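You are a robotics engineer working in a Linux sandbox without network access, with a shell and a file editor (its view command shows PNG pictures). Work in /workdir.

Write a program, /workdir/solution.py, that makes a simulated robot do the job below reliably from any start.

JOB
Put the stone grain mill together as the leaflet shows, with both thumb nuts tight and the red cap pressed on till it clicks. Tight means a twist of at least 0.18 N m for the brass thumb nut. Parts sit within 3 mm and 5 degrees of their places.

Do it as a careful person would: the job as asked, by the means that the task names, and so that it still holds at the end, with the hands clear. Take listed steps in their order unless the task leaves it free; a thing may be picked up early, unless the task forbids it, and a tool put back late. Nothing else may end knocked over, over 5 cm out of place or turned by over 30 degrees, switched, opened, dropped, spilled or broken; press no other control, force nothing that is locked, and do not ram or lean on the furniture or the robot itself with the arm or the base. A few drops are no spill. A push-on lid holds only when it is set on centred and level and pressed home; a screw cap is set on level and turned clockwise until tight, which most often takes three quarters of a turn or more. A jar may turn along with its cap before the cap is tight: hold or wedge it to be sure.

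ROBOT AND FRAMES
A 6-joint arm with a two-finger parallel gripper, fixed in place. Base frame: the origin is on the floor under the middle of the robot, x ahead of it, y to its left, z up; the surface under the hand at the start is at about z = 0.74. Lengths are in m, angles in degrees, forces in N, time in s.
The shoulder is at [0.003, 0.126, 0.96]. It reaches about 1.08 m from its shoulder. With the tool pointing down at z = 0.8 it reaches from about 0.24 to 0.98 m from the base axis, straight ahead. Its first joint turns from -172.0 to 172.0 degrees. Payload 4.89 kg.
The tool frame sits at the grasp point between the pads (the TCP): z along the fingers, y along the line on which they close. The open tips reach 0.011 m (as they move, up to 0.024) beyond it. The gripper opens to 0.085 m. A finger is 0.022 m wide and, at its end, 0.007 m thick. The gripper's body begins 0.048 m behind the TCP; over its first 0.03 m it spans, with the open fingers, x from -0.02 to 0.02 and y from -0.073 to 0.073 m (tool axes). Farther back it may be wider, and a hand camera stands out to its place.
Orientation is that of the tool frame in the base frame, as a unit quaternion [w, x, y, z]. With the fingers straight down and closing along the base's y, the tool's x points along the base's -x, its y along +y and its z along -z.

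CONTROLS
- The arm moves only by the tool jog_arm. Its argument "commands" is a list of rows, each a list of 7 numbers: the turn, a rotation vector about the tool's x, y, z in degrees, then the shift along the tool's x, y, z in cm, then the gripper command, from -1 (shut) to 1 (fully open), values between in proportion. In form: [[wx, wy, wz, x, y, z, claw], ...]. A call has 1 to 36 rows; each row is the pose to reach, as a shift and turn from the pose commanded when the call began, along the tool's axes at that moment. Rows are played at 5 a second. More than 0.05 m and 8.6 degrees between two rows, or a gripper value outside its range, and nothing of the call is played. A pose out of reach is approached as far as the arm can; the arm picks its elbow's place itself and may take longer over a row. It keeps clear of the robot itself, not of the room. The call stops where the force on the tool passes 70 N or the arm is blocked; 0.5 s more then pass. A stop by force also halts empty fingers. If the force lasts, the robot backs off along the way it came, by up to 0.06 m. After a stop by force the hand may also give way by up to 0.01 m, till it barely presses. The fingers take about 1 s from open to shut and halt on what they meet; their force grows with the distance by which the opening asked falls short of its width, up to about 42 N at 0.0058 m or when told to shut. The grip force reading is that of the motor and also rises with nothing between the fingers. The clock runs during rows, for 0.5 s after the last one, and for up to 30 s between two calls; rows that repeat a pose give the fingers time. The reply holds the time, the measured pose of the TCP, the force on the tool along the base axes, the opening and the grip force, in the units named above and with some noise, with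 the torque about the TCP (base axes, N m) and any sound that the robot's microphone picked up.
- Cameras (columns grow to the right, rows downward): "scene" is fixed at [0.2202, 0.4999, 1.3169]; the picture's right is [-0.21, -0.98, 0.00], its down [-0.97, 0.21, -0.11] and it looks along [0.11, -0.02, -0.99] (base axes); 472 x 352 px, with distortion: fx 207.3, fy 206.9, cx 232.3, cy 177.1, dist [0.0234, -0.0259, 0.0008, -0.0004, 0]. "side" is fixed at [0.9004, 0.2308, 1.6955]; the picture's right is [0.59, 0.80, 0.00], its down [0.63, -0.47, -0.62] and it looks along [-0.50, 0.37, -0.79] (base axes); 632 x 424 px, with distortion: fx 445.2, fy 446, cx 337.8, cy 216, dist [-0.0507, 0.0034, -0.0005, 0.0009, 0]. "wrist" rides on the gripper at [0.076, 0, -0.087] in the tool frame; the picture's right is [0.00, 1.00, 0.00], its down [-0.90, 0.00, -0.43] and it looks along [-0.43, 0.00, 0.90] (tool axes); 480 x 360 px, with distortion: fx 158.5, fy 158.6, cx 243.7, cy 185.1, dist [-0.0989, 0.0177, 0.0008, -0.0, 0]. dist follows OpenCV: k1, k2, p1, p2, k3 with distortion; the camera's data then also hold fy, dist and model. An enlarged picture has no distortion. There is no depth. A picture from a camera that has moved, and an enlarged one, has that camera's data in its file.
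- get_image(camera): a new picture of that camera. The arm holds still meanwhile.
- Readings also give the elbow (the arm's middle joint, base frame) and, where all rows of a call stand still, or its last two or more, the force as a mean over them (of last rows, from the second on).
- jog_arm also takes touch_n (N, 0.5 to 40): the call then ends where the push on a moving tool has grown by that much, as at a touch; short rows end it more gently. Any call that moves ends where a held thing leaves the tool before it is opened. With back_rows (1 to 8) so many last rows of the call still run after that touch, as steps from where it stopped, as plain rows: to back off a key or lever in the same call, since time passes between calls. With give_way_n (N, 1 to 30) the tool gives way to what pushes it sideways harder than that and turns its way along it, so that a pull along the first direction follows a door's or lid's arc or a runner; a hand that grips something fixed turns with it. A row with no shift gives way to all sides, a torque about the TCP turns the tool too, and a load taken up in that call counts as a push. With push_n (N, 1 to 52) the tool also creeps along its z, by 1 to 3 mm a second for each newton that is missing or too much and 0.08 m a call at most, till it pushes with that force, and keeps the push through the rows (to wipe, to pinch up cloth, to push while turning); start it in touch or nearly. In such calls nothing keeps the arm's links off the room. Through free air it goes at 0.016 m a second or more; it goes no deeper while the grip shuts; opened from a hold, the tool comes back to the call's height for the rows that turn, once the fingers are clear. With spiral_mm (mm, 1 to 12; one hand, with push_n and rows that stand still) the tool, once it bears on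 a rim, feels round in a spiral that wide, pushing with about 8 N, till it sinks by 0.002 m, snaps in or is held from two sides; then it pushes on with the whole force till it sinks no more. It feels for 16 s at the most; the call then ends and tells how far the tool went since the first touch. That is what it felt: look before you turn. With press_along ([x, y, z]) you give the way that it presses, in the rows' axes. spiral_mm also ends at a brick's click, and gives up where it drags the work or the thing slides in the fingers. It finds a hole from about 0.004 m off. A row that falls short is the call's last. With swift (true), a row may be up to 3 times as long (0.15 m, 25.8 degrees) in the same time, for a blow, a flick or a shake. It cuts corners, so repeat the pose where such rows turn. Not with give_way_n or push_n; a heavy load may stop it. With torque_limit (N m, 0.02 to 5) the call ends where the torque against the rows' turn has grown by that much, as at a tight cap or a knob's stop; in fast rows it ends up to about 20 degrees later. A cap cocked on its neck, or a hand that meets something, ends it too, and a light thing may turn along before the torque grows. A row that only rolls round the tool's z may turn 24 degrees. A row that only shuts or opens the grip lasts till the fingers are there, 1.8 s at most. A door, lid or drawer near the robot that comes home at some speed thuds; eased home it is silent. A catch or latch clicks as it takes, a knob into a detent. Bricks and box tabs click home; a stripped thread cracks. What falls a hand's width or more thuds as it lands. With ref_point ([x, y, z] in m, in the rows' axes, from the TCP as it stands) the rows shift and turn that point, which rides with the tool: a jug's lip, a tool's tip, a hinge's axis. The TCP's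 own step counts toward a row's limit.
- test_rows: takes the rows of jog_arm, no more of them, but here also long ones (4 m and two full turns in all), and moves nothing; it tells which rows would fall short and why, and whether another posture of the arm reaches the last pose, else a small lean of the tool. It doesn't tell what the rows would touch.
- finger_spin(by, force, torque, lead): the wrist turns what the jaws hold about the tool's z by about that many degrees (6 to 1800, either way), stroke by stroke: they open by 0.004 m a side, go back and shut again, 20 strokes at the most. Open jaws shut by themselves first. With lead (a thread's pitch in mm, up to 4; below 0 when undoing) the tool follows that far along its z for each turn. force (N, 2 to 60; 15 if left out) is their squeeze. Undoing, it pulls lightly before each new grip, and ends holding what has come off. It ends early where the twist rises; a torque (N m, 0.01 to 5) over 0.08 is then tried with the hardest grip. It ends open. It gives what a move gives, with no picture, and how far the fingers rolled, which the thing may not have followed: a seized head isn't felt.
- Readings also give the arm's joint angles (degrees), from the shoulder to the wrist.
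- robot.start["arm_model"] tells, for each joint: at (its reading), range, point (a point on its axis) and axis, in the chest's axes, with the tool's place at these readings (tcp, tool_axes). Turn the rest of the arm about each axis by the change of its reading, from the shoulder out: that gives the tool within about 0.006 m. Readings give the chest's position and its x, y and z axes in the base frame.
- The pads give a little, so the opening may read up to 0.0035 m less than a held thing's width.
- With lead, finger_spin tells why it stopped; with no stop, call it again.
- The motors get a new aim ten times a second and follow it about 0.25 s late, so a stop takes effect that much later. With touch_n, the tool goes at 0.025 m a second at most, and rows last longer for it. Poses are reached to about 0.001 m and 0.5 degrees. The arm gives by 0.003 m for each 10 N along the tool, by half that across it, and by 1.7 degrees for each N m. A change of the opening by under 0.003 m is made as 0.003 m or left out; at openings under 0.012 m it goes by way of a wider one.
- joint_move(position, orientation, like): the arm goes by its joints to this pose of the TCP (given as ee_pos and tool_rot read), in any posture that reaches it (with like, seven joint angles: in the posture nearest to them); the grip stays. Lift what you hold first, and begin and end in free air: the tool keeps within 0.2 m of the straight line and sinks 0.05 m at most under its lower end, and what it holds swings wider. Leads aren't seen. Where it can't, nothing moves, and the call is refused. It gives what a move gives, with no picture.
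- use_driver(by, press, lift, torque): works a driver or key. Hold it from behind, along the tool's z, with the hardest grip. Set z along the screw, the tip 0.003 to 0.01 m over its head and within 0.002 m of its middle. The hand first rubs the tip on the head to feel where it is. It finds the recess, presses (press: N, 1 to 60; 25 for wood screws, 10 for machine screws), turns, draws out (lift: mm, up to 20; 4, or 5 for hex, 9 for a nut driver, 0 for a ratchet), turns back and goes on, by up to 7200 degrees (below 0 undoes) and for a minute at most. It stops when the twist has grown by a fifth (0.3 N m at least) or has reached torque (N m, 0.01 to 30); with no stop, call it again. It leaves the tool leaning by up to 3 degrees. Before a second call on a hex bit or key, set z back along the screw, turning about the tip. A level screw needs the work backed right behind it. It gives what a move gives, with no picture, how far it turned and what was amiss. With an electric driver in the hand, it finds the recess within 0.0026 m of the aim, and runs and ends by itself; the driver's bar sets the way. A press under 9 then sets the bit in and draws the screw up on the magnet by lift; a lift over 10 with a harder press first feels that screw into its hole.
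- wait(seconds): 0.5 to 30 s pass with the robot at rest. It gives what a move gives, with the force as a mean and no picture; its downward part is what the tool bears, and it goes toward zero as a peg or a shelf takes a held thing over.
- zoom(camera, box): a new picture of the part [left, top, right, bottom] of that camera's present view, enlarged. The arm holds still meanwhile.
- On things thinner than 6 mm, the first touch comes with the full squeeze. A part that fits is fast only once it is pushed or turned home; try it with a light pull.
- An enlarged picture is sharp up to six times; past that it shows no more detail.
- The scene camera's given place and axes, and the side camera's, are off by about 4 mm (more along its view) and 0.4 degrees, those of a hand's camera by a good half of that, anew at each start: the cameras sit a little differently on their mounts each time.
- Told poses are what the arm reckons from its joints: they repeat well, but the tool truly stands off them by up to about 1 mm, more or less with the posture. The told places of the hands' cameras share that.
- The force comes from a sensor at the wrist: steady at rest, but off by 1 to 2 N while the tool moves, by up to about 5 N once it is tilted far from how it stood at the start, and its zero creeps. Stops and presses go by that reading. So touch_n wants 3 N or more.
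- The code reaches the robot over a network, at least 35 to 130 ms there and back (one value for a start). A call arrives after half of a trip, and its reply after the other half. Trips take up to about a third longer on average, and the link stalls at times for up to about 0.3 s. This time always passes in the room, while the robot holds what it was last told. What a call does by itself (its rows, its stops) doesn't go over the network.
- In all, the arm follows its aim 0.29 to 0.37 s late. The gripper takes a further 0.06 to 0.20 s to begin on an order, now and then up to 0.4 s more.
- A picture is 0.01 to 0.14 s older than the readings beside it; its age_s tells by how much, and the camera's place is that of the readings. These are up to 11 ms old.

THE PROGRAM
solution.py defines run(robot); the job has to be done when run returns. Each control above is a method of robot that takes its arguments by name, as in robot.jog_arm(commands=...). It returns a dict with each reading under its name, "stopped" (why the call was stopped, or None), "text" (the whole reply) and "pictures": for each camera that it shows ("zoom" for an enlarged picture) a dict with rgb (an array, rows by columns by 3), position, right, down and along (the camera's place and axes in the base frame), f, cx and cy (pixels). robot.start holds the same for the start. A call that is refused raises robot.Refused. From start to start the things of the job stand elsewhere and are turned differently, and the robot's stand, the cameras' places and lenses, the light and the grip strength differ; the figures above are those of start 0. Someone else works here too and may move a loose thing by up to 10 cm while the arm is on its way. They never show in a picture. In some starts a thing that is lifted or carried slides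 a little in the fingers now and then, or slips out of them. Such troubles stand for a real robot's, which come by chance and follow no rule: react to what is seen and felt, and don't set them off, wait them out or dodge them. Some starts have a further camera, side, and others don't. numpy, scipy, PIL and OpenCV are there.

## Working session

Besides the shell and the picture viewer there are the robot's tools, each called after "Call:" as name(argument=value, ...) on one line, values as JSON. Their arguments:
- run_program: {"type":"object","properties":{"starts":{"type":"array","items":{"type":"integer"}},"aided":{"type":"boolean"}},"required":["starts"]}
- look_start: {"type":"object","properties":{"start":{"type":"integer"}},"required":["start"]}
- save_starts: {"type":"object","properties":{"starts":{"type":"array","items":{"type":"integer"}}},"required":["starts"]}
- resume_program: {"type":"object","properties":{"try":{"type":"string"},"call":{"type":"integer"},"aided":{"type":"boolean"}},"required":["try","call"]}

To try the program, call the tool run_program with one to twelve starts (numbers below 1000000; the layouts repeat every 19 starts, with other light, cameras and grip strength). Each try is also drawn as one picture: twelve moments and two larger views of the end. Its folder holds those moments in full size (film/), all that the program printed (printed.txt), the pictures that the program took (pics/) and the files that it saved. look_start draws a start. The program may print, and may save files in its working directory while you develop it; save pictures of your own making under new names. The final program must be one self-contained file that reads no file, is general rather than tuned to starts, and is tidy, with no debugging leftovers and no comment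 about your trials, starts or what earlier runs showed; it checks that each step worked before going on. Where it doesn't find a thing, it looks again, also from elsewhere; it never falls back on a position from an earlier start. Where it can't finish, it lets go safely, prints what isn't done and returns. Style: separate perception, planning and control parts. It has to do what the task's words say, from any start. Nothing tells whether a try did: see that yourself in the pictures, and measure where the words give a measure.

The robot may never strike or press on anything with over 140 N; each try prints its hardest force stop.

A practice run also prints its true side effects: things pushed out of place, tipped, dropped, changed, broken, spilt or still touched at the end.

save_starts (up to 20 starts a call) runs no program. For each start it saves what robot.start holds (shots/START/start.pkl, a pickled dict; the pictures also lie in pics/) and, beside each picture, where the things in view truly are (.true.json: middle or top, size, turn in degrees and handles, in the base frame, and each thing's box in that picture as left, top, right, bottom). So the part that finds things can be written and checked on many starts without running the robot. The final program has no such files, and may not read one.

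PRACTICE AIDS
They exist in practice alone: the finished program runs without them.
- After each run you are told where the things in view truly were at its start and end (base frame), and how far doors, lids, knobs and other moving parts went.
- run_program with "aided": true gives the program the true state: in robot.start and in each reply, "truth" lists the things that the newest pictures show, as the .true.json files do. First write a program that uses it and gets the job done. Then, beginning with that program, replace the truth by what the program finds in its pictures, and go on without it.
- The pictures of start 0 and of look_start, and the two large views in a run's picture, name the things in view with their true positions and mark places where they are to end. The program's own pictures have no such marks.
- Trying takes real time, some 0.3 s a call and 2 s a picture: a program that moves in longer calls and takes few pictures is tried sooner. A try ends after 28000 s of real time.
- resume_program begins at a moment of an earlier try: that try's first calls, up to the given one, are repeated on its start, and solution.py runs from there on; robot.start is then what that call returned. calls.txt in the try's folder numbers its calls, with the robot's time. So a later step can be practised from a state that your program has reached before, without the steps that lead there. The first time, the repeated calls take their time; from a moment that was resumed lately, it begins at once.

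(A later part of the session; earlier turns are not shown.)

```bash
cd /workdir && cat src/e_scene.py src/f_kinematics.py
```

```text
# ======================================================================================
# Perception: what stands where
# ======================================================================================

class Thing:
    """Something in the room. Its pose is kept relative to what bears it: the room (None), the stand or the arm."""

    def __init__(self, model):
        self.model, self.local, self.bearer, self.missing = model, None, None, True

    @property
    def pose(self):
        return self.local if self.bearer is None else self.bearer.pose @ self.local

    @property
    def middle(self):
        return carry(self.pose, self.model.body.middle)

    def put(self, pose, bearer=None):
        self.local, self.bearer, self.missing = pose if bearer is None else inv(bearer.pose) @ pose, bearer, False


def solids_of(things):
    return [(thing.model.body, thing.pose) for thing in things]


class Find(namedtuple("Find", "model pose edges paint shown")):
    """A fitted pose, how well the pictures bear out its edges and its paints, and what share of it they show."""

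    @property
    def sure(self):
        return self.edges > 0.5 and self.paint > 0.25 and self.shown > 0.2

    @property
    def score(self):
        return np.nan_to_num(self.edges) + 0.3 * self.paint


def best_of(finds):
    return max(finds, key=lambda find: find.score)


def examine(model, pose, views, spreads, reach=0.0, pivot=None, others=(), belief=None):
    """Fit a model with the first of the spreads, or with a later, looser one that does clearly better."""
    pivot = shift(*model.body.middle) if pivot is None else pivot
    best, support = None, np.nan
    for spread in spreads:
        fitted, edges = fit(model, pose, views, spread, reach, pivot, others, belief=belief)
        if best is None or edges > support + 0.025:
            best, support = fitted, edges
    shown = max(len(Sighting(view, model, best, others)) for view in views) / sum(len(edge[0]) for edge in model.edges)
    return Find(model, best, support, paint_support(model, best, views, others), shown)


# Turns by which a part may be mistaken from afar.
LOOKALIKES = {SPINDLE: (22, 45, 67), RUNNER: range(15, 180, 15)}


class Scene:
    """The things of the job, as last seen."""

    RESTING = leeway(4, 4, 0.8, 0.3, 0.3, 5), leeway(4, 4, 4, 4, 4, 5)

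    def __init__(self):
        self.camera = Camera()
        self.fixtures = self.board, self.table, self.leaflet = Thing(BOARD), Thing(TABLE), Thing(LEAFLET)
        self.board.local = shift(z=TABLE_HEIGHT + 11 * MM)
        self.stand, self.holder = Thing(STAND), Thing(HOLDER)
        self.parts = [Thing(model) for model in (DRAWER, BUSH, BED, SPINDLE, RING, RUNNER, CASING, HOPPER,
                                                 SLEEVE, SLEEVE, BRIDGE, NUT, NUT, CRANK, CAP)]

    @property
    def ground(self):
        return self.board.pose[2, 3]

    @property
    def loose(self):
        """The things that stand by themselves, found or not."""
        return [thing for thing in (self.stand, self.holder, *self.parts) if thing.bearer is None]

    @property
    def missing(self):
        return [thing for thing in self.loose if thing.missing]

    @property
    def mill(self):
        return [self.stand, *[part for part in self.parts if part.bearer is self.stand]]

    def standing(self, *without):
        """Everything with a known place that isn't in the hand."""
        return [thing for thing in (*self.fixtures, self.stand, self.holder, *self.parts)
                if not thing.missing and thing.bearer in (None, self.stand) and thing not in without]

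    def hiding(self, *without):
        return solids_of(self.standing(self.board, self.table, *without))

    def find_board(self, views, base):
        """Look for the board all round the robot's base. Its y is made to point away from the robot."""
        mosaic = Mosaic(views, base[:2] - 1.1, base[:2] + 1.1, self.ground, cell=6 * MM)
        find = best_of([examine(BOARD, pose, views, [leeway(10, 10, 3, 0, 0, 3)], 10 * MM)
                        for pose in mosaic.likely_poses(BOARD, 0, 4)])
        if find.edges > 0.45 and find.paint > 0.3:
            self._set_board(max(BOARD.turned(find.pose), key=lambda pose: pose[:3, 1] @ (pose[:3, 3] - base)))

    def _set_board(self, pose):
        self.board.put(pose)
        self.table.put(pose)

    def refit_board(self, views, z_spread):
        """Correct the board's pose, and take its colour as the measure for all others."""
        self._set_board(fit(BOARD, self.board.pose, views, leeway(8, 8, z_spread, 0, 0, 2), 10 * MM)[0])
        points = carry(self.board.pose, grid(spaced(-0.4, 0.4, 0.02), spaced(-0.15, 0.15, 0.02), [0]))
        colours = [view.sample(view.pixels(points))[view.shows(points)] for view in views]
        self.camera.board_colour = np.median(np.vstack(colours), axis=0)

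    def find_leaflet(self, views):
        behind, yaw = carry(self.board.pose, np.array([0, 0.3, -7 * MM])), heading(self.board.pose)
        mosaic = Mosaic(views, behind[:2] - 0.7, behind[:2] + 0.7, behind[2], cell=5 * MM)
        find = best_of([examine(LEAFLET, pose, views, [leeway(12, 12, 2, 0, 0, 5)], 15 * MM)
                        for pose in mosaic.likely_poses(LEAFLET, 0, 12, (yaw - 40, yaw + 40))])
        if find.edges > 0.6:
            self.leaflet.put(find.pose)

    def calibrate(self, views):
        """Find the camera's true place, the stand's front and the board's height from views all round the stand."""
        for reach in (8 * MM, 0.0):
            pose, _ = fit(STAND, self.stand.pose, views, leeway(6, 6, 6, 0.1, 0.1, 2), reach, camera=self.camera)
            find = best_of([examine(STAND, pose @ turn("z", yaw), views, [leeway(2, 2, 2, 0.1, 0.1, 1)])
                            for yaw in (0, 180)])
            self.stand.put(find.pose)
        if find.sure:
            self._set_board(shift(z=find.pose[2, 3] - self.ground) @ self.board.pose)
        self.stand.missing = not find.sure

    def search(self, views, things, near=None):
        """Look for missing things near a point, or all over the board."""
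        corners = carry(self.board.pose, grid([-0.48, 0.48], [-0.22, 0.26], [0])) if near is None else [near - 0.2, near + 0.2]
        mosaic = Mosaic(views, np.min(corners, axis=0)[:2], np.max(corners, axis=0)[:2], self.ground)
        others, finds = self.hiding(self.holder), []
        for model in dict.fromkeys(thing.model for thing in things):
            poses = [pose for rest in range(len(model.rests)) for pose in mosaic.likely_poses(model, rest, 5)]
            if model is SPINDLE and not self.holder.missing:
                poses = [self.holder.pose @ shift(z=4 * MM) @ turn("z", yaw) for yaw in (0, 22, 45, 67)]
            finds += [examine(model, pose, views, self.RESTING, 4 * MM, others=others) for pose in poses]
        for find in sorted(finds, key=lambda find: -find.score):
            wanted = [thing for thing in things if thing.missing and thing.model is find.model]
            if wanted and find.sure and self._has_room(find):
                wanted[0].put(find.pose)

    def _has_room(self, find):
        """Whether a find is clear of the things already known; the holder's holes may take a part."""
        points = carry(find.pose, find.model.body.skin(5 * MM))
        known = self.hiding(self.holder) if find.model in (SPINDLE, CRANK) else self.hiding()
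        return all(np.mean(body.distance(carry(inv(pose), points), MM) < 0) < 0.03 and
                   norm(carry(pose, body.middle) - points.mean(axis=0)) > 8 * MM for body, pose in known)

    def confirm(self, thing, views, reach=6 * MM):
        """Correct the pose of a loose thing from new views; it counts as missing if they show it elsewhere."""
        others = self.hiding(thing, self.holder)
        find = examine(thing.model, thing.pose, views, self.RESTING, reach, others=others)
        find = best_of([find, *[examine(thing.model, find.pose @ about(thing.model.body.middle, turn("z", yaw)), views,
                                        self.RESTING, others=others) for yaw in LOOKALIKES.get(thing.model, ())]])
        if find.sure:
            thing.put(find.pose)
        thing.missing = not find.sure
        return find.sure

    def review(self, view, around):
        """Mark as missing the loose things near a point that the view should show plainly, and doesn't."""
        for thing in self.loose:
            if not thing.missing and norm((thing.middle - around)[:2]) < 0.22 and thing is not self.holder:
                find = examine(thing.model, thing.pose, [view], [leeway(2, 2, 1, 0.3, 0.3, 2)], 3 * MM,
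                               others=self.hiding(thing, self.holder))
                thing.missing = find.shown > 0.4 and (find.edges < 0.42 or find.paint < 0.15)

    def confirm_mill(self, wide, close, guide):
        """Correct the stand's pose from wide views, then the pose of the guiding part from close ones."""
        stand = self.stand
        find = examine(STAND, stand.pose, wide + close, [leeway(3, 3, 1, 0.05, 0.05, 2)], others=self.hiding(stand))
        if not find.edges > 0.55:
            find = examine(STAND, stand.pose, wide, [leeway(6, 6, 1, 0.05, 0.05, 4)], 12 * MM, others=self.hiding(stand))
        stand.missing = not find.edges > 0.5
        if stand.missing:
            return False
        stand.put(find.pose)
        if guide is not stand:
            spread = leeway(0.3, 0.3, 0.7, 1, 1, 4) if guide.model is SPINDLE else leeway(0.7, 0.7, 0.5, 0.1, 0.1, 0)
            find = examine(guide.model, guide.pose, close, [spread], 4 * MM, SAME, self.hiding(guide))
            if find.edges > 0.4:
                guide.put(find.pose, stand)
        return True
# ======================================================================================
# Planning: the arm's joints and what the arm has to keep clear of
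# ======================================================================================

class Kinematics:
    """The arm's joints: the base turn, three parallel joints, and the two joints of the wrist."""

    COMFORT = np.array([[-160, 160], [-80, 100], [14, 152], [45, 225], [25, 155], [-168, 168]])

    def __init__(self, start):
        model = start["arm_model"]
        used = [0, 1, 3, 4, 5, 6]
        points, axes = np.array(model["point"])[used], np.array(model["axis"])[used]
        self.root = points[0] + np.array(start["chest position"])
        self.upper, self.fore = norm(np.cross(np.diff(points[1:4], axis=0), axes[1]), axis=1)
        self.wrist = abs((points[5] - points[4]) @ axes[4])
        self.aside = (points[4] - points[0]) @ axes[1]
        self.tool = (np.array(model["tcp"]) - points[4]) @ axes[5]

    @staticmethod
    def _axes(base):
        zero = np.zeros_like(base)
        return np.stack([np.cos(base), np.sin(base), zero], -1), np.stack([-np.sin(base), np.cos(base), zero], -1)

    def chain(self, joints):
        """Tool poses, and points along the forearm and wrist, for rows of joint angles."""
        base, lift, elbow, pitch, swing, roll = np.transpose(joints) * DEGREE
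        out, side = self._axes(base)

        def leaning(angle):
            return np.sin(angle)[:, None] * out + np.cos(angle)[:, None] * UP

        links = [self.root + self.upper * leaning(lift) + share * self.fore * leaning(lift + elbow)
                 for share in np.linspace(0, 1, 7)]
        links += [links[-1] + share * self.aside * side for share in (0.5, 1, 1.2)]
        link = leaning(lift + elbow - pitch + np.pi / 2)
        links += [links[-2] + share * self.wrist * link for share in (0.5, 1)]
        z = np.cos(swing)[:, None] * side + np.sin(swing)[:, None] * leaning(lift + elbow - pitch + np.pi)
        x = -np.cos(roll)[:, None] * link - np.sin(roll)[:, None] * np.cross(z, link)
        poses = np.tile(SAME, (len(base), 1, 1))
        poses[:, :3] = np.stack([x, np.cross(z, x), z, links[-1] + self.tool * z], -1)
        return poses, np.stack(links, 1)

    def solve(self, poses):
        """Joint angles (elbow up) for a stack of tool poses; NaN where out of reach."""
        poses = np.asarray(poses)
        x, z = poses[:, :3, 0], poses[:, :3, 2]
        centre = poses[:, :3, 3] - self.tool * z - self.root
        with np.errstate(invalid="ignore"):
            base = np.arctan2(centre[:, 1], centre[:, 0]) - np.arcsin(self.aside / norm(centre[:, :2], axis=1))
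            out, side = self._axes(base)
            swing = np.arccos(np.sum(z * side, axis=1))
            slope = np.pi / 2 - np.arctan2(np.sum(z * out, axis=1), -z[:, 2])
            link = np.sin(slope)[:, None] * out + np.cos(slope)[:, None] * UP
            centre = centre - self.wrist * link
            ahead, above = np.sum(centre * out, axis=1), centre[:, 2]
            squares = ahead ** 2 + above ** 2 - self.upper ** 2 - self.fore ** 2
            elbow = np.arccos(squares / (2 * self.upper * self.fore))
        lift = np.arctan2(ahead, above) - np.arctan2(self.fore * np.sin(elbow), self.upper + self.fore * np.cos(elbow))
        roll = np.arctan2(-np.sum(x * np.cross(z, link), axis=1), -np.sum(x * link, axis=1))
        return np.stack([base, lift, elbow, lift + elbow + np.pi / 2 - slope, swing, roll], -1) / DEGREE

    def strain(self, joints):
        """A cost for each row of joint angles: small in the middle of their ranges, infinite outside."""
        slack = np.minimum(joints - self.COMFORT[:, 0], self.COMFORT[:, 1] - joints)
        cost = 0.5 * np.sum(np.maximum(1 - slack / 20, 0) ** 2, axis=1)
        return np.where((slack >= 0).all(axis=1), cost, np.inf)

    def sweep(self, first, last):
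        """Tool poses, close enough to be rows of a move, as the joints turn evenly from one pose to another."""
        ends = self.solve([first, last])
        count = int(np.abs(ends[1] - ends[0]).max() / 7) + 1
        while True:
            poses = self.chain(np.linspace(*ends, count + 1))[0]
            steps = np.array([step_between(*pair) for pair in zip(poses, poses[1:])])
            excess = max(norm(steps[:, :3], axis=1).max() / 0.025, norm(steps[:, 3:], axis=1).max() / (7.5 * DEGREE))
            if excess <= 1:
                return list(poses[1:])
            count = int(count * excess) + 1


AMPLE = 10 * MM


def gaps_to(things, points, margins):
    """For each set of points and each thing: how far the points stay beyond their margins, up to AMPLE."""
    gaps = np.full((len(points), len(things)), AMPLE)
    matters = np.max(margins) + AMPLE
    middles = (points.min(axis=1) + points.max(axis=1)) / 2
    radii = norm(points - middles[:, None], axis=2).max(axis=1) + matters
    for index, (body, pose) in enumerate(solids_of(things)):
        near = body.distance(carry(inv(pose), middles), matters=0) < radii
        if near.any():
            distances = body.distance(carry(inv(pose), points[near]), matters)
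            gaps[near, index] = np.minimum((distances - margins).min(axis=1), AMPLE)
    return gaps


def hand_probes(opening):
    """Points on the hand, denser towards the fingertips, and the margin that each has to keep."""
    body = hand_body(opening)
    fine, coarse = body.skin(4 * MM), body.skin(11 * MM)
    points = np.vstack([fine[fine[:, 2] > 0], coarse[coarse[:, 2] <= 0]])
    return points, 0.5 * MM + 0.03 * (body.high[2] - points[:, 2] - 10 * MM).clip(0)
```

```bash
cd /workdir && cat src/g_planner.py src/h_arm.py
```

```text
# ======================================================================================
# Planning: the leaflet's steps, and how to hold each part and get it to its place
# ======================================================================================

class Step(namedtuple("Step", "model x y z entry guide drop", defaults=(STAND, 0))):
    """One step of the leaflet, in mm in the stand's frame: the part and its place, the height at which it first
    meets the mill, the part that guides it there, and how far above its place it has to be let go."""

    @property
    def place(self):
        return shift(self.x * MM, self.y * MM, self.z * MM)

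    @property
    def focus(self):
        """The middle of what has to be seen to line the part up."""
        heights = {DRAWER: 40, BUSH: PLATE, BED: PLATE, SPINDLE: 73, CASING: PLATE, HOPPER: 119, BRIDGE: POST_TOP}
        return np.array([self.x, -70 if self.model is DRAWER else 0, heights.get(self.model, self.entry - 10)]) * MM

    @property
    def radius(self):
        return {DRAWER: 60, BUSH: 40, BED: 60, CASING: 70, HOPPER: 65, BRIDGE: 85}.get(self.model, 25) * MM


SPINDLE_TOP = 219
STEPS = (
    Step(DRAWER, 0, -25, 5.6, PLATE),
    Step(BUSH, 0, 0, 47, PLATE),
    Step(BED, 0, 0, PLATE, 73),
    Step(SPINDLE, 0, 0, 52, 81, BUSH),
    Step(RING, 0, 0, 73, SPINDLE_TOP, SPINDLE, 8),
    Step(RUNNER, 0, 0, 82, SPINDLE_TOP, SPINDLE),
    Step(CASING, 0, 0, PLATE, SPINDLE_TOP),
    Step(HOPPER, 0, 0, 114, SPINDLE_TOP, CASING),
    *[Step(SLEEVE, x, 0, SHOULDER, POST_TOP) for x in POSTS],
    Step(BRIDGE, 0, 0, 171, SPINDLE_TOP),
    *[Step(NUT, x, 0, 183, POST_TOP) for x in POSTS],
    Step(CRANK, 0, 0, 183, SPINDLE_TOP, SPINDLE),
    Step(CAP, 0, 0, 211, SPINDLE_TOP, SPINDLE),
)
DRAWER_LET_GO, DRAWER_CLEAR = 37 * MM, 94 * MM


class Hold:
    """Where the pads take a part, in mm in its frame: from above and closing along y, but turned by yaw and roll.

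    Their corners may reach `depth` below the centre and, for a part that lies on its side, `aside` beside it.
    """

    def __init__(self, x, y, z, width, depth, yaw=0, roll=0, aside=None, cost=0.0):
        self.at = shift(x * MM, y * MM, z * MM) @ turn("z", yaw) @ turn("x", roll)
        self.width, self.depth, self.aside, self.cost = width * MM, depth * MM, aside and aside * MM, cost
        self.wide = min(self.width + 13 * MM, OPEN)
        self.loose = min(self.width + 9 * MM, OPEN)

    def grips(self, lean):
        """The two tool poses, in the part's frame, that take it with a lean about the line of closing."""
        sin, cos = abs(np.sin(lean * DEGREE)), np.cos(lean * DEGREE)
        across = np.linspace(-1, 1, 45) * PAD_HALF_WIDTH
        inset = (self.depth - sin * (PAD_HALF_WIDTH - across)) / cos
        if self.aside:
            inset = np.minimum(inset, (self.aside - cos * (PAD_HALF_WIDTH + across)) / sin)
        best = np.argmax(np.minimum(inset, PAD_HALF_WIDTH - np.abs(across)) - 0.01 * np.abs(across))
        anchor = shift(np.sign(lean) * across[best], 0, inset[best] - tip_reach(self.width))
        return [self.at @ turn("z", yaw) @ turn("y", 180 + lean) @ anchor for yaw in (0, 180)]

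    def centred(self, pose, tool):
        """The pose that a part takes as the fingers close on it, when it had the given one."""
        off = carry(inv(tool), carry(pose, self.at[:3, 3]))[1]
        return shift(*-off * tool[:3, 1]) @ pose

    @property
    def leans(self):
        return (35, -35, 45, -45, 55, -55) if self.aside else (0, 8, -8, 16, -16, 25, -25, 32, -38, 40, 48)


HOLDS = {
    STAND: [Hold(x, 0, 108, 17.8, 12, yaw) for x in POSTS for yaw in (0, 90)],
    DRAWER: [Hold(0, -31, 24, 67.4, 14, yaw=90)],
    BUSH: [Hold(0, 0, 20.5, 28, 5)],
    BED: [Hold(0, 0, 12, 59.6, 6.5), *[Hold(0, 0, 12, 71.6, 6.5, yaw, cost=0.1) for yaw in (90, 55, 125)]],
    SPINDLE: [Hold(0, 0, 145, 9.8, 14)],
    RING: [Hold(0, 0, 6.2, 24.8, 4.8)],
    RUNNER: [Hold(0, 0, 26, 29.2, 6.5, yaw) for yaw in (0, 45, 90, 135)],
    CASING: [Hold(0, 44.75, 50, 10, 8)],
    HOPPER: [Hold(0, 49, 47, 3, 6)],
    SLEEVE: [Hold(0, 0, 41, 17.8, 9)],
    BRIDGE: [Hold(0, 0, 7, 28, 5)],
    NUT: [Hold(0, 0, 10, 27.6, 5)],
    CRANK: [Hold(24, 0, 24, 12.8, 2.5), Hold(89, 0, 50, 25.1, 14, yaw=90, aside=11, cost=0.3),
            *[Hold(x, 0, 24.1, 6.3, 8, roll=roll, cost=x / 500) for x in (55, 35) for roll in (90, -90)]],
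    CAP: [Hold(0, 0, 8, 23.8, 5)],
}

# The poses in which a part may be let go, the shifts from there that lead back out into free air,
# and the things that the part has to keep off on that way.
Seat = namedtuple("Seat", "poses way avoid")
# A tool pose, its cost, and the loose parts that stand in its way.
Reach = namedtuple("Reach", "cost tool blockers")
Transfer = namedtuple("Transfer", "cost hold tool blockers")
OUT_OF_REACH = Reach(np.inf, None, [])


def upwards(height):
    return [z * UP for z in spaced(0, height, 25 * MM)]


class Planner:
    """Chooses grips, places and routes that the arm can reach and that keep clear of the scene."""

    HOVER, FLIGHT = 50 * MM, 90 * MM

    def __init__(self, kinematics, scene):
        self.kinematics, self.scene = kinematics, scene

    def seat(self, step, guide=None):
        """The seat for a step; if a guide other than the stand is given, right on the axis of its top."""
        place = self.scene.stand.pose @ step.place
        if guide and guide.model is not STAND:
            top = carry(guide.pose, guide.model.height * UP)
            place = shift(*top[:2], place[2, 3]) @ turn("z", heading(place))
            if guide.model is SPINDLE:
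                place = place @ turn("z", (heading(guide.pose) - heading(place) + 45) % 90 - 45)
        avoid = self.scene.standing(self.scene.board, *self.scene.mill)
        if step.model is DRAWER:
            way = [out * -place[:3, 1] for out in spaced(0, DRAWER_CLEAR - DRAWER_LET_GO, 25 * MM)]
            way += [way[-1] + self.HOVER * UP]
            return Seat([place @ shift(0, -DRAWER_LET_GO, 0.8 * MM)], way, avoid)
        rise = (step.entry + 10 - step.z - step.drop) * MM
        return Seat(step.model.turned(place @ shift(z=step.drop * MM)), upwards(rise), avoid)

    def _best(self, tools, way, checks):
        """The best of some tool poses. Each check names points on the tool, their margins and things to keep off."""
        tools = np.array([tool for tool in tools if abs(tool[2, 1]) < 0.25 and tool[2, 2] < -0.5])
        if not len(tools):
            return OUT_OF_REACH
        poses = np.array([shift(*offset) @ tools for offset in way]).swapaxes(0, 1)
        joints = self.kinematics.solve(poses.reshape(-1, 4, 4)).reshape(len(tools), len(way), 6)
        costs = self.kinematics.strain(joints.reshape(-1, 6)).reshape(len(tools), -1).max(axis=1)
        best = OUT_OF_REACH
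        for index in np.argsort(costs + 1e-4 * np.abs(joints[:, 0, 5])):
            cost, blockers = costs[index], []
            links = self.kinematics.chain(joints[index])[1], 65 * MM, self.scene.standing()
            for points, margins, things in [*checks, links]:
                if not cost < best.cost - 0.01:
                    break
                points = points if points.ndim == 3 else carry(poses[index], points)
                gaps = gaps_to(things, points, margins).min(axis=0)
                blockers += [thing for thing, gap in zip(things, gaps) if gap < 0 and thing not in blockers]
                cost += 0.3 * np.sum((1 - gaps / AMPLE).clip(0, 1.2) ** 2) + 2 * np.sum(gaps < 0)
                if any(thing.bearer or thing not in self.scene.parts for thing in blockers):
                    cost = np.inf
            if cost < best.cost - 0.01:
                best = Reach(cost, tools[index], blockers)
        return best

    def taking(self, thing, hold, grip):
        others = self.scene.standing(thing)
        return self._best([pose @ grip for pose in thing.model.turned(thing.pose)], upwards(self.HOVER),
                          [(*hand_probes(hold.width), others), (*hand_probes(hold.wide), others)])

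    def giving(self, thing, hold, grip, seat):
        others = self.scene.standing(thing)
        part = carry(inv(grip), thing.model.body.skin(6 * MM)), 2 * MM, [t for t in seat.avoid if t is not thing]
        return self._best([pose @ grip for pose in seat.poses], seat.way,
                          [(*hand_probes(hold.width), others), (*hand_probes(hold.loose), others), part])

    def transfer(self, thing, seat):
        """The best way to take a thing so that it can be put in the seat; None if there is none."""
        options = [(hold.cost + max(lean / 100, -lean / 50), hold, lean)
                   for hold in HOLDS[thing.model] for lean in hold.leans]
        best = Transfer(np.inf, None, None, [])
        for penalty, hold, lean in sorted(options, key=lambda option: option[0]):
            for grip in hold.grips(lean)[:1 if thing.model.period < 360 and not hold.at[:2, 3].any() else 2]:
                points, _ = hand_probes(hold.loose)
                if penalty > best.cost or thing.model.body.distance(carry(grip, points)).min() < 0:
                    continue
                take = self.taking(thing, hold, grip)
                give = self.giving(thing, hold, grip, seat) if penalty + take.cost < best.cost else OUT_OF_REACH
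                if penalty + take.cost + give.cost < best.cost:
                    best = Transfer(penalty + take.cost + give.cost, hold, take.tool, take.blockers + give.blockers)
        return best if best.hold else None

    def pushing(self, step):
        """The tool pose in which the shut fingertips rest against the knob of the flour catcher when it is home."""
        knob = self.scene.stand.pose @ step.place @ shift(0, -62 * MM, 18.5 * MM)
        hold = Hold(0, -7.5, 0, 0, 5)
        tools = [knob @ grip for lean in (0, 16, -16) for grip in hold.grips(lean)]
        hold = Hold(0, -11, 0, 0, 5, yaw=90)
        tools = [knob @ grip for grip in hold.grips(0)]
        way = [out * -knob[:3, 1] + up * UP for out, up in ((0, 0), (DRAWER_LET_GO + 6 * MM, 0), (6 * MM, self.HOVER))]
        return self._best(tools, way, [(*hand_probes(0), self.scene.standing(self.scene.parts[0]))]).tool

    def parkings(self, thing):
        """Free places where a part may wait, the roomiest first."""
        scene, model = self.scene, thing.model
        avoid = scene.standing(scene.board, thing)
        if scene.parts[0].bearer is not scene.stand and model is not DRAWER:
            avoid.append(Thing(CORRIDOR))
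            avoid[-1].put(scene.stand.pose)
        if model in (SPINDLE, CRANK):
            hole = scene.holder.pose @ (shift(z=4 * MM) if model is SPINDLE else shift(56.2 * MM, 0, 1.5 * MM))
            yield Seat([hole @ turn("z", yaw) for yaw in range(0, 360, 15)], upwards(30 * MM),
                       [other for other in avoid if other is not scene.holder])
        if model is SPINDLE:
            return
        rests = model.rests[1:] if model is CRANK else model.rests[:1]
        inside = BOARD.body.high[:2] - 0.6 * model.body.radius - 10 * MM
        spots = carry(scene.board.pose, grid(spaced(-inside[0], inside[0], 0.02), spaced(-inside[1], inside[1], 0.02), [0]))
        room = np.min([body.distance(carry(inv(pose), spots + 10 * MM * UP), 0.2)
                       for body, pose in solids_of(other for other in avoid if other is not scene.table)], axis=0)
        merit = np.minimum(room - model.body.radius, 0.05) - 0.03 * norm(spots - thing.middle, axis=1)
        merit -= 0.15 * np.abs(norm((spots - self.kinematics.root)[:, :2], axis=1) - 0.58)
        for _ in range(8):
            spot = spots[np.argmax(merit)]
            merit[norm(spots - spot, axis=1) < 0.05] = -np.inf
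            yield Seat([shift(*spot) @ turn("z", yaw) @ shift(*-carry(rest, model.body.middle) * [1, 1, 0]) @ rest
                        for rest in rests for yaw in range(0, 360, 15)], upwards(25 * MM), avoid)

    def detour(self, thing, goal=None):
        """A waiting place that a thing can be taken to and, if a goal is given, taken on from; None if there is none."""
        goals = [goal, next(self.parkings(thing))] if thing.model is CRANK else [goal]
        for parking in self.parkings(thing):
            single = [parking._replace(poses=[pose]) for pose in parking.poses]
            for seat in single if goal and thing.model.period else [parking]:
                there = self.transfer(thing, seat)
                if there and not there.blockers and (not goal or self._leads_on(thing, seat.poses[0], goals)):
                    return seat
        return None

    def _leads_on(self, thing, pose, goals):
        here, thing.local = thing.local, pose
        onward = [self.transfer(thing, goal) for goal in goals]
        thing.local = here
        return any(transfer and transfer.cost < 2 for transfer in onward)

    def _probes(self, opening, held):
        points, margins = hand_probes(opening)
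        if held:
            skin = carry(held.local, held.model.body.skin(8 * MM))
            points, margins = np.vstack([points, skin]), np.r_[margins, np.full(len(skin), MM)]
        return points, margins

    def _gaps(self, poses, probes):
        things = self.scene.standing()
        links = self.kinematics.chain(self.kinematics.solve(poses))[1]
        return np.minimum(gaps_to(things, carry(poses, probes[0]), probes[1]), gaps_to(things, links, 65 * MM))

    def reachable(self, poses):
        return np.isfinite(self.kinematics.strain(self.kinematics.solve(poses)))

    def raised(self, pose, rise):
        """The pose higher up, and drawn towards the robot as far as the arm's reach asks; None if that's no help."""
        inwards = unit((self.kinematics.root - pose[:3, 3]) * [1, 1, 0])
        poses = np.array([shift(*rise * UP + pull * inwards) @ pose for pull in spaced(0, 0.3, 0.015)])
        return next(iter(poses[self.reachable(poses)]), None) if rise > 0 else pose

    def route(self, start, goal, opening, held):
        """Rows that lead from one tool pose to another clear of everything; None if no such way is found."""
        probes = self._probes(opening, held)
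        ends = np.array([start, goal])
        if np.isnan(self.kinematics.solve(ends)).any():
            return None
        needed = np.minimum(self._gaps(ends, probes).min(axis=0), AMPLE) - 2 * MM
        lowest = carry(ends, probes[0])[..., 2].min(axis=1) - self.scene.ground
        near = norm((start - goal)[:2, 3]) < 0.12 and angle_between(start[:3, 0], goal[:3, 0]) < 30
        for level in [-1, lowest.max()] * bool(near) + list(self.FLIGHT + 0.04 * np.arange(8)):
            vias = [start, self.raised(start, level - lowest[0]), self.raised(goal, level - lowest[1]), goal]
            if any(via is None for via in vias):
                continue
            legs = [self.kinematics.sweep(*pair) for pair in zip(vias, vias[1:]) if pair[0] is not pair[1]]
            if (self._gaps(np.vstack(legs), probes) > needed).all():
                return [row for leg in legs for row in leg + leg[-1:]]
        return None

    def viewpoint(self, target, height, way, down):
        """A tool pose from whose camera the target lies along about that way, with `down` down in the picture."""
        outwards = unit((target - self.kinematics.root) * [1, 1, 0])
        for pull in (0, 0.15, 0.3, 0.5, 0.75, 1.1):
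            z = unit(way + pull * outwards)
            y = unit(np.cross(down, z))
            for roll in (0, 20, -20, 45, -45, 90, -90):
                pose = np.eye(4)
                pose[:3, :3] = np.c_[np.cross(y, z), y, z]
                pose = pose @ turn("z", roll) @ turn("y", 9)
                pose[:3, 3] = target + z * height / z[2] - pose[:3, :3] @ CAMERA_IN_HAND
                if self.reachable([pose])[0]:
                    return pose
        return None

    def outlooks(self, tool, opening, held, thing, focus, radius):
        """Up to two poses near the tool's, turned like it and apart from each other, that show a thing round a focus."""
        offsets = np.array([[reach * np.cos(angle), reach * np.sin(angle), rise] for rise in (0.005, 0.04)
                            for reach, count in ((0, 1), (0.025, 8), (0.055, 8))
                            for angle in np.linspace(0, 2 * np.pi, count, endpoint=False)])
        poses = np.array([shift(*offset) @ tool for offset in offsets])
        usable = self.reachable(poses)
        usable[usable] = self._gaps(poses[usable], self._probes(opening, held)).min(axis=1, initial=AMPLE) > 3 * MM
        points = carry(thing.pose, np.vstack([edge[0] for edge in thing.model.edges]))
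        points = points[norm(points - focus, axis=1) < radius][::2]
        merit = np.full(len(poses), -np.inf)
        for index in np.flatnonzero(usable):
            lens = poses[index] @ LENS
            bodies = [(hand_body(opening), poses[index]), *self.scene.hiding(self.scene.holder)]
            bodies += [(held.model.body, poses[index] @ held.local)] if held else []
            hidden = np.any([body.hides(carry(inv(at), points), carry(inv(at), lens[:3, 3])) for body, at in bodies], axis=0)
            aside = angle_between(focus - lens[:3, 3], lens[:3, 2])
            merit[index] = 1 - hidden.mean() - 1.5 * norm(offsets[index]) - max(aside - 30, 0) / 30
        best = np.argmax(merit)
        sight = unit(focus - carry(poses[best], CAMERA_IN_HAND))
        second = merit + 6 * np.minimum(norm(np.cross(offsets - offsets[best], sight), axis=1), 0.045)
        return [poses[index] for index in dict.fromkeys((np.argmax(second), best)) if usable[index]]
# ======================================================================================
# Control: the arm and its camera
# ======================================================================================

class Arm:
    """Follows poses. It keeps the latest readings, the pose last commanded and the opening last asked."""

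    def __init__(self, robot):
        self.robot, self.reading = robot, robot.start
        self.aim, self.opening = self.pose, OPEN
        self.lens = robot.start["pictures"]["wrist"]
        self.mount = inv(self.pose) @ camera_pose(self.lens)

    @property
    def pose(self):
        pose = shift(*self.reading["ee_pos"])
        pose[:3, :3] = Rotation.from_quat(np.roll(self.reading["tool_rot"], -1)).as_matrix()
        return pose

    @property
    def width(self):
        return self.reading["grip_width"]

    @property
    def force(self):
        return np.array(self.reading.get("mean force", self.reading["ft_force"]))

    def _row(self, pose):
        step = step_between(self.aim, pose)
        return [*(step[3:] / DEGREE).tolist(), *(step[:3] * 100).tolist(), float(2 * self.opening / OPEN - 1)]

    def follow(self, poses, rest=2, **guard):
        """Move through the poses and rest there for some rows; False if the move was stopped on the way."""
        for first in range(0, len(poses), 36 - rest):
            rows = poses[first:first + 36 - rest]
            rows += rows[-1:] * (rest if first + len(rows) == len(poses) else 0)
            self.reading = self.robot.jog_arm(commands=[self._row(pose) for pose in rows], **guard)
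            if self.reading["stopped"]:
                self.aim = self.pose
                return False
            self.aim = rows[-1]
        return True

    def glide(self, goal, gap=0.03, **options):
        """Move straight to the goal, as seen from where the hand truly is."""
        self.aim = self.pose
        return self.follow(straight(self.aim, goal, gap), **options)

    def set_opening(self, opening):
        if opening != self.opening:
            self.opening = opening
            self.follow([self.aim], rest=4)

    def spin(self, **turning):
        self.reading = self.robot.finger_spin(**turning)
        self.aim, self.opening = self.pose, self.width
        return self.reading["text"]

    def picture(self, point, radius):
        """An enlarged picture from the hand's camera that takes in a ball around the point."""
        x, y, depth = carry(inv(self.pose @ self.mount), point)
        half = max(radius / max(depth, 0.03), 0.19) * np.array([4 / 3, 1])
        corners = np.array([x, y]) / max(depth, 0.03) + [-half, half]
        squares = np.minimum(np.sum(corners ** 2, axis=1, keepdims=True), 4)
        corners *= 1 + self.lens["dist"][0] * squares + self.lens["dist"][1] * squares ** 2
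        low, high = corners * self.lens["f"] + [self.lens["cx"], self.lens["cy"]]
        size = np.array(self.lens["rgb"].shape[1::-1])
        span = np.minimum(high - low, size)
        low = np.clip(low, 0, size - span)
        return self.robot.zoom(camera="wrist", box=np.r_[low, low + span].astype(int).tolist())["pictures"]["zoom"]
```

```bash
cd /workdir && cat src/i_worker.py src/j_job.py dev/log.py dev/dbg.py dev/lib.py dev/build.sh dev/scenes.py
```

```text
# ======================================================================================
# Control: looking, picking up and setting down
# ======================================================================================

class Setback(Exception):
    """Something didn't work, though it may on another try."""


class Worker:
    """The arm at work in the scene."""

    def __init__(self, robot):
        self.arm, self.scene, self.kinematics = Arm(robot), Scene(), Kinematics(robot.start)
        self.planner = Planner(self.kinematics, self.scene)
        self.held = self.hold = None

    def travel(self, goal):
        rows = self.planner.route(self.arm.pose, goal, self.arm.width, self.held)
        if rows is None:
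            raise Setback("no clear way for the arm")
        self.arm.aim = self.arm.pose
        if not self.arm.follow(rows):
            raise Setback(f"the arm was stopped: {self.arm.reading['stopped']}")

    def look(self, point, radius, at_held=False):
        blockers = [(hand_body(self.arm.width), self.arm.pose)]
        blockers += solids_of([self.held]) if self.held and not at_held else []
        return View(self.arm.picture(point, radius), self.scene.camera, blockers)

    def look_from_above(self, spots, height, radius):
        """Views of (target, way of looking, direction that is down in the picture) spots, as far as they can be had."""
        views = []
        for target, way, down in spots:
            pose = self.planner.viewpoint(target, height, way, down)
            if pose is not None and self.planner.route(self.arm.pose, pose, self.arm.width, self.held):
                self.travel(pose)
                views.append(self.look(target, radius))
        return views

    def look_around(self, target, yaws, height, radius):
        outwards = unit((target - self.kinematics.root) * [1, 1, 0])
        downs = [carry(turn("z", yaw), outwards) for yaw in yaws]
        return self.look_from_above([(target, unit(-UP - 0.35 * np.cos(2.8 * index + 1) * down), down)
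                                     for index, down in enumerate(downs)], height, radius)

    def sweep_board(self, offset=0.0):
        board = self.scene.board.pose
        rows = [([-0.3, -0.1, 0.1, 0.3], -0.05, 0.4, 0.21), ([0.27, 0, -0.27], 0.13, 0.45, 0.28)]
        return [view for places, y, height, radius in rows for view in self.look_from_above(
            [(carry(board, np.array([x + offset, y - offset, 0])), -UP, board[:3, 1]) for x in places], height, radius)]

    def survey(self):
        """Find the board, calibrate the camera on the stand, and find everything else."""
        scene, base, wide = self.scene, self.kinematics.root * [1, 1, 0], []
        outwards = unit((self.arm.pose[:3, 3] - base) * [1, 1, 0])
        self.arm.glide(shift(z=0.06) @ self.arm.pose)
        for yaws in ((35, 0, -35), (-70, -15, 15, 70), (105, -105)):
            if scene.board.missing:
                ways = [carry(turn("z", yaw), outwards) for yaw in yaws]
                wide += self.look_from_above([(base + 0.62 * way + scene.ground * UP, -UP, way) for way in ways], 0.55, 1)
                scene.find_board(wide, base)
        if scene.board.missing:
            raise Setback("the board with the parts isn't found")
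        views = self.sweep_board()
        scene.refit_board(views, 5)
        scene.search(views, [scene.stand])
        if not scene.stand.missing:
            scene.calibrate(self.look_around(scene.stand.middle - 0.02 * UP, (-130, -65, 0, 65, 130), 0.3, 0.115))
        if scene.stand.missing:
            raise Setback("the stand isn't found")
        scene.refit_board(views, 0)
        scene.find_leaflet(views + wide)
        scene.search(views, [scene.holder])
        scene.search(views, scene.missing)

    def find_missing(self):
        """Look for whatever is missing: near its last place, then all over the board, then once more from elsewhere."""
        scene = self.scene
        for thing in scene.missing:
            if thing.missing and thing.local is not None:
                last = thing.middle * [1, 1, 0] + scene.ground * UP
                scene.search(self.look_around(last, (-60, 0, 60), 0.38, 0.22), scene.missing, last)
        for offset in (0.04, -0.04):
            if scene.missing:
                scene.search(self.sweep_board(offset), scene.missing)

    def pick(self, thing, seat):
        """Take a thing so that it can go to the seat, after a close look at it and at what stands round it."""
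        scene, arm, planner = self.scene, self.arm, self.planner
        arm.set_opening(OPEN)
        transfer = planner.transfer(thing, seat)
        focus, radius = carry(thing.pose, transfer.hold.at[:3, 3]), thing.model.body.radius + 15 * MM
        views = []
        for pose in planner.outlooks(shift(z=planner.HOVER) @ transfer.tool, OPEN, None, thing, focus, 2 * radius):
            self.travel(pose)
            views.append(self.look(thing.middle, radius))
        scene.review(self.look(thing.middle, 1), thing.middle)
        if not views or not scene.confirm(thing, views) or scene.missing:
            raise Setback("things aren't where they were")
        transfer = planner.transfer(thing, seat)
        if transfer is None or transfer.blockers:
            raise Setback(f"no room to take the {thing.model.name}")
        arm.set_opening(transfer.hold.wide)
        self.travel(shift(z=planner.HOVER) @ transfer.tool)
        arm.glide(transfer.tool, touch_n=4)
        if norm(step_between(arm.pose, transfer.tool)[:3]) > 2.5 * MM:
            raise Setback(f"the fingers met something on their way to the {thing.model.name}")
        arm.set_opening(0)
        if not -4.5 * MM < arm.width - transfer.hold.width < 2 * MM:
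            arm.set_opening(transfer.hold.wide)
            raise Setback(f"the fingers missed the {thing.model.name}")
        self.held, self.hold = thing, transfer.hold
        thing.put(transfer.hold.centred(thing.pose, arm.pose), arm)
        if not arm.glide(shift(z=planner.HOVER) @ arm.pose, gap=15 * MM):
            raise Setback(f"the {thing.model.name} didn't come up")

    def measure_held(self):
        """See how the held part sits in the fingers."""
        thing = self.held
        view = self.look(thing.middle, thing.model.body.radius + 10 * MM, at_held=True)
        pivot = inv(thing.local) @ shift(z=tip_reach(self.hold.width) - 5 * MM)
        spreads = leeway(0.7, 0.7, 0.4, 0.5, 0.7, 0.7), leeway(4, 1, 4, 2, 8, 3)
        find = examine(thing.model, thing.pose, [view], spreads, 3 * MM, pivot)
        if find.edges < 0.45:
            raise Setback(f"the {thing.model.name} isn't seen in the fingers")
        thing.put(find.pose, self.arm)

    def let_go(self, bearer=None):
        """Open the fingers a little and lift the hand clear."""
        thing, self.held = self.held, None
        thing.put(thing.pose, bearer)
        self.arm.set_opening(self.hold.loose)

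    def rise(self, height):
        self.arm.glide(shift(z=height) @ self.arm.pose, gap=15 * MM)

    def tool_for(self, seat):
        """The tool pose that brings the held part, as it now sits, into the seat."""
        reach = self.planner.giving(self.held, self.hold, inv(self.held.local), seat)
        if reach.tool is None or reach.blockers:
            raise Setback(f"the {self.held.model.name} can't be brought to its place")
        return reach.tool

    def set_down(self, seat):
        """Put the held part down in a waiting place."""
        self.travel(shift(*seat.way[-1]) @ self.tool_for(seat))
        self.measure_held()
        tool = self.tool_for(seat)
        self.travel(shift(*seat.way[-1]) @ tool)
        self.arm.glide(shift(z=-4 * MM) @ tool, touch_n=3)
        self.let_go()
        self.rise(self.planner.HOVER)
# ======================================================================================
# Control: the job
# ======================================================================================

class Assembler(Worker):
    """Fits the parts to the mill."""

    def guide_of(self, step):
        return next(thing for thing in self.scene.mill if thing.model is step.guide)

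    def line_up(self, step):
        """Look at the mill and at the held part from close by; the part's pose once it is in its place."""
        scene, planner, held = self.scene, self.planner, self.held
        seat, guide = planner.seat(step), self.guide_of(step)
        mouth = shift(*seat.way[-1]) @ self.tool_for(seat)
        focus, radius = carry(scene.stand.pose, step.focus), step.radius
        wide, close = [], []
        for pose in planner.outlooks(mouth, self.arm.width, held, guide, focus, radius):
            self.travel(pose)
            wide = wide or [self.look(scene.stand.middle, 0.13)]
            close.append(self.look(focus, radius))
        if not scene.confirm_mill(wide, close, guide):
            raise Setback("the mill isn't where it was")
        self.measure_held()
        return planner.seat(step, guide)

    def align(self, tool):
        """Come to a tool pose as exactly as the arm can."""
        self.travel(shift(z=2 * MM) @ tool)
        for lift in (0, 1.5 * MM, 0):
            self.arm.glide(shift(z=lift) @ tool)
            if norm((self.arm.pose - tool)[:2, 3]) < 0.3 * MM:
                break

    def lower(self, step):
        """Lower the held part into its place till it bears; how far above the place it has stopped."""
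        seat = self.line_up(step)
        tool = self.tool_for(seat)
        self.align(shift(*seat.way[-1] - 6 * MM * UP) @ tool)
        self.arm.glide(shift(z=0 if step.drop else -3 * MM) @ tool, gap=5 * MM, touch_n=6)
        return (self.arm.pose - tool)[2, 3]

    def fit_part(self, step):
        if self.lower(step) > 2 * MM:
            raise Setback(f"the {step.model.name} doesn't go on")
        self.leave(step)

    def leave(self, step):
        thing = self.held
        self.let_go(self.scene.stand)
        thing.put(shift(z=-step.drop * MM) @ thing.pose, self.scene.stand)
        self.rise(max((step.entry - step.z) * MM, 0.04))

    def fit_drawer(self, step):
        arm, thing = self.arm, self.held
        seat = self.line_up(step)
        tool = self.tool_for(seat)
        self.travel(shift(*seat.way[-1]) @ tool)
        self.align(shift(*seat.way[-2]) @ tool)
        arm.glide(tool, gap=5 * MM, touch_n=4)
        if norm((arm.pose - tool)[:3, 3]) > 3 * MM:
            raise Setback("the flour catcher doesn't go in")
        self.let_go(self.scene.stand)
        self.rise(self.planner.HOVER)
        arm.set_opening(0)
        push = self.planner.pushing(step)
        back = -self.scene.stand.pose[:3, 1]
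        self.travel(shift(*(DRAWER_LET_GO + 6 * MM) * back + 40 * MM * UP) @ push)
        arm.glide(shift(*(DRAWER_LET_GO + 6 * MM) * back) @ push, touch_n=4)
        arm.glide(shift(*-2 * MM * back) @ push, gap=4 * MM, touch_n=4)
        thing.put(self.scene.stand.pose @ step.place, self.scene.stand)
        arm.glide(shift(*6 * MM * back) @ arm.pose)
        self.rise(self.planner.HOVER)

    def fit_nut(self, step):
        gap = self.lower(step)
        for _ in range(4):
            self.arm.spin(by=1800, lead=1.25, torque=0.25)
            if (self.held.pose[2, 3] - self.scene.stand.pose[2, 3]) < (step.z + 1) * MM:
                break
        self.leave(step)

    def fit_cap(self, step):
        self.lower(step)
        self.arm.glide(shift(z=-0.02) @ self.arm.pose, gap=2 * MM, touch_n=25)
        self.arm.glide(shift(z=0.001) @ self.arm.pose)
        self.leave(step)

    def fetch(self, step):
        """Pick up a part for the step, first moving what is in its way, or the part itself, to a waiting place."""
        planner = self.planner
        for _ in range(8):
            seat = planner.seat(step)
            things = [thing for thing in self.scene.loose if thing.model is step.model and not thing.missing]
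            if not things:
                raise Setback(f"the {step.model.name} isn't found")
            options = [(planner.transfer(thing, seat), thing) for thing in things]
            transfer, thing = min(options, key=lambda option: option[0].cost if option[0] else np.inf)
            if transfer and not transfer.blockers:
                return self.pick(thing, seat)
            thing = transfer.blockers[0] if transfer else thing
            waiting = planner.detour(thing, None if transfer else seat)
            if waiting is None:
                break
            self.pick(thing, waiting)
            self.set_down(waiting)
        raise Setback(f"no way is found to bring the {step.model.name} to its place")

    def do(self, step):
        self.fetch(step)
        {DRAWER: self.fit_drawer, NUT: self.fit_nut, CAP: self.fit_cap}.get(step.model, self.fit_part)(step)


def run(robot):
    assembler = Assembler(robot)
    assembler.survey()
    assembler.find_missing()
    for step in STEPS:
        assembler.do(step)


# ---------------------------------------------------------------- dev logging
import pickle, time, traceback, re
np.set_printoptions(precision=2, suppress=True, linewidth=200)
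W=None; TRUTH={}; NPIC=[0]; OV=[]
TN={'beech mill stand':STAND,'bronze bush':BUSH,'flat-sided bed stone':BED,'steel spindle':SPINDLE,'white spacer ring':RING,'round runner stone':RUNNER,'beech casing':CASING,'copper hopper':HOPPER,'dark bridge bar':BRIDGE,'black crank':CRANK,'flour catcher':DRAWER,'black sleeve':SLEEVE,'brass thumb nut':NUT,'red spindle cap':CAP}
def fmt(P): return f"{P[:3,3]*1e3} yaw {heading(P):.1f} tilt {angle_between(P[:3,2],UP):.1f}"
def stepf(a,b): return step_between(a,b)*[1e3,1e3,1e3,57.3,57.3,57.3]
class Spy:
    def __init__(s,r): s.r=r; s.start=r.start; s.Refused=r.Refused; s.n=0
    def __getattr__(s,k):
        f=getattr(s.r,k)
        def g(**a):
            o=f(**a); s.n+=1
            if k=='zoom': NPIC[0]=s.n; TRUTH['last']=o.get('truth',[])
            extra={x:y for x,y in a.items() if x!='commands'}
            snd=re.findall(r'[^\n]*(?:sound|click|thud|crack)[^\n]*',o['text'])
            if k not in('zoom',) and (extra or o.get('stopped') or snd):
                print(f"    #{s.n} {k} {extra} stop={o.get('stopped')} F={np.array(o.get('mean force',o['ft_force']))} T={np.array(o['ft_torque'])} w={o['grip_width']*1e3:.1f} {snd or ''}")
                if k=='finger_spin' or 'spiral_mm' in a: print('      ',o['text'].split('ee_pos')[0].replace('\n',' | ')[:400])
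            return o
        return g
_examine=examine
QUIET=[0]
def examine(model,pose,views,spreads,*a,**k):
    f=_examine(model,pose,views,spreads,*a,**k)
    if not QUIET[0]:
        print(f"    see {model.name} #{NPIC[0]} e{f.edges:.2f} p{f.paint:.2f} s{f.shown:.2f} d{stepf(pose@shift(*model.body.middle),f.pose@shift(*model.body.middle))}")
        OV.append((NPIC[0],model.name,f.pose,pose,[v.n for v in views]))
    return f
VIEWS={}
def wrap(cls,name,quiet=False,after=None,say=True):
    f=getattr(cls,name)
    def g(self,*a,**k):
        if say: print(f"{name} {[getattr(getattr(x,'model',None),'name','') for x in a if hasattr(x,'model')]} #{W.arm.robot.n} t={W.arm.reading['t']:.0f}")
        QUIET[0]+=quiet
        try: r=f(self,*a,**k)
        except Setback as e:
            if not getattr(e,'said',0): e.said=1; print('!!! SETBACK',e,f'#{W.arm.robot.n}')
            raise
        finally: QUIET[0]-=quiet
        if after: after(self,r,*a)
        return r
    setattr(cls,name,g)
def a_look(w,v,*a):
    v.n=NPIC[0]; VIEWS[v.n]=(v.told,v.lens,v.rgb.astype('u1'),w.arm.pose,w.arm.width)
def a_survey(w,r): print('  cam',stepf(SAME,w.scene.camera.correction),'stand',fmt(w.scene.stand.pose),'missing',[t.model.name for t in w.scene.missing])
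def a_pick(w,r,t,s): print('  held',t.model.name,'w %.1f'%(w.arm.width*1e3),'lean %.0f'%np.degrees(np.arcsin(w.arm.pose[2,0])),'F',w.arm.force)
def a_lower(w,r,st): print('  LOWER',st.model.name,'gap %.1f'%(r*1e3),'in stand',fmt(inv(w.scene.stand.pose)@w.held.pose),'F',w.arm.force)
def a_align(w,r,tool): print('  align err',(w.arm.pose-tool)[:3,3]*1e3,stepf(tool,w.arm.pose)[3:])
def a_do(w,r,st):
    if 'truth' in w.arm.robot.start:
        w.look(w.scene.stand.middle,1); T=TRUTH['last']; S=[t for t in T if 'stand' in t['name']]
        for t in T if S else []:
            d=carry(inv(shift(*S[0]['centre'][:2],S[0]['foot_top_z'][0])@turn('z',S[0]['yaw'])),np.array(t['centre']))*1e3
            if TN.get(t['name']) in (st.model,SPINDLE) and norm(d[:2])<100: print('  TRUE',t['name'],d.round(1),'foot',round((t['foot_top_z'][0]-S[0]['foot_top_z'][0])*1e3),'yaw',t['yaw']-S[0]['yaw'],'tilt',t['tilt'],'| stand',S[0]['centre'],S[0]['yaw'])
def a_review(sc,r,*a):
    if sc.missing: print('  review missing',[t.model.name for t in sc.missing])
wrap(Worker,'look',after=a_look,say=False); wrap(Worker,'survey',True,a_survey); wrap(Worker,'find_missing',True,a_survey)
wrap(Worker,'pick',after=a_pick); wrap(Worker,'set_down'); wrap(Scene,'review',True,a_review,False)
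wrap(Assembler,'lower',after=a_lower,say=False); wrap(Assembler,'align',after=a_align,say=False); wrap(Assembler,'do',after=a_do)
_init=Worker.__init__
def init(self,robot):
    global W
    W=self; _init(self,robot)
Worker.__init__=init
_run=run
def run(robot):
    t0=time.time()
    try: _run(Spy(robot))
    except Exception: traceback.print_exc(limit=-4,file=__import__('sys').stdout)
    print('END real %.0f s, sim %.0f s, calls %d'%(time.time()-t0,W.arm.reading['t'],W.arm.robot.n))
    pickle.dump(dict(views={n:(a,b,cv2.imencode('.jpg',c,[1,97])[1],d,e) for n,(a,b,c,d,e) in VIEWS.items()},ov=OV,cam=(W.scene.camera.correction,W.scene.camera.board_colour)),open('dbg.pkl','wb'))
exec(open('/workdir/dev/lib.py').read())
MODELS={m.name:m for m in list(globals().values()) if isinstance(m,Model)}
def loadrun(r):
    D=pickle.load(open(glob.glob(f'/workdir/runs/{r}*/dbg.pkl')[0],'rb'));cam=Camera();cam.correction,cam.board_colour=D['cam'];V={}
    for n,(told,lens,jpg,T,w) in D['views'].items():
        V[n]=View(dict(position=told[:3,3],right=told[:3,0],down=told[:3,1],along=told[:3,2],f=lens[0,0],fy=lens[1,1],cx=lens[0,2],cy=lens[1,2],rgb=cv2.imdecode(jpg,1)),cam,[(hand_body(w),T)]);V[n].tool=T
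    return D,V
if __name__=='__main__' and len(sys.argv)>2 and 'dbg' in sys.argv[0]:
    D,V=loadrun(sys.argv[1]);ns=[n for a in sys.argv[2:] for n in (range(int(a.split('-')[0]),int(a.split('-')[-1])+1)) if n in V]
    ims=[overlay(V[n],list({name:(MODELS[name],P) for _,name,P,P0,vs in D['ov'] if n in vs}.values())) for n in ns]
    c=3 if len(ns)<=9 else 4
    sheet(ims,'/workdir/m1.png',cols=min(c,len(ns)),size=(1800//c,1350//c),labels=ns)
import pickle,sys,glob,time
sys.path.insert(0,'/workdir/dev');from sheet import *
for f in sorted(glob.glob('/workdir/src/*.py')): exec(compile(open(f).read(),f,'exec'))
np.set_printoptions(precision=2,suppress=True,linewidth=200)
def overlay(view,items,k=2,crop=None):
    im=cv2.resize(view.rgb.astype('u1'),None,fx=k,fy=k,interpolation=cv2.INTER_CUBIC);A=[]
    for model,pose in items:
        s=Sighting(view,model,pose)
        if not len(s): continue
        px=s.expected(pose)[0];A.append(px)
        for p in px: cv2.circle(im,(int((p[0]+.5)*k*16-8),int((p[1]+.5)*k*16-8)),12,(0,255,255),-1,cv2.LINE_AA,4)
    if crop and A:
        A=np.vstack(A);lo=np.maximum((A.min(0)-crop)*k,0).astype(int);hi=((A.max(0)+crop)*k).astype(int);im=im[lo[1]:hi[1],lo[0]:hi[0]]
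    return im
def fmt(P):
    return f"{P[:3,3]*1e3} yaw {heading(P):.2f} tilt {angle_between(P[:3,2],UP):.2f}"
#!/bin/bash
# usage: build.sh [extra dev files...]
cd /workdir; cat src/*.py "$@" > solution.py; python3 -c "import ast;ast.parse(open('solution.py').read())"; wc -l solution.py
exec(open('/workdir/dev/surveys.py').read())
def scene(s):
    sc=Scene()
    for t,l in zip((*sc.fixtures,sc.stand,sc.holder,*sc.parts),pickle.load(open(f'dev/scene{s}.pkl','rb'))):
        if l is not None: t.put(l)
    return sc,Planner(Kinematics(pickle.load(open(f'shots/{s}/start.pkl','rb'))),sc)
def lean_of(tool): return np.degrees(np.arcsin(np.clip(tool[2,0],-1,1)))
```

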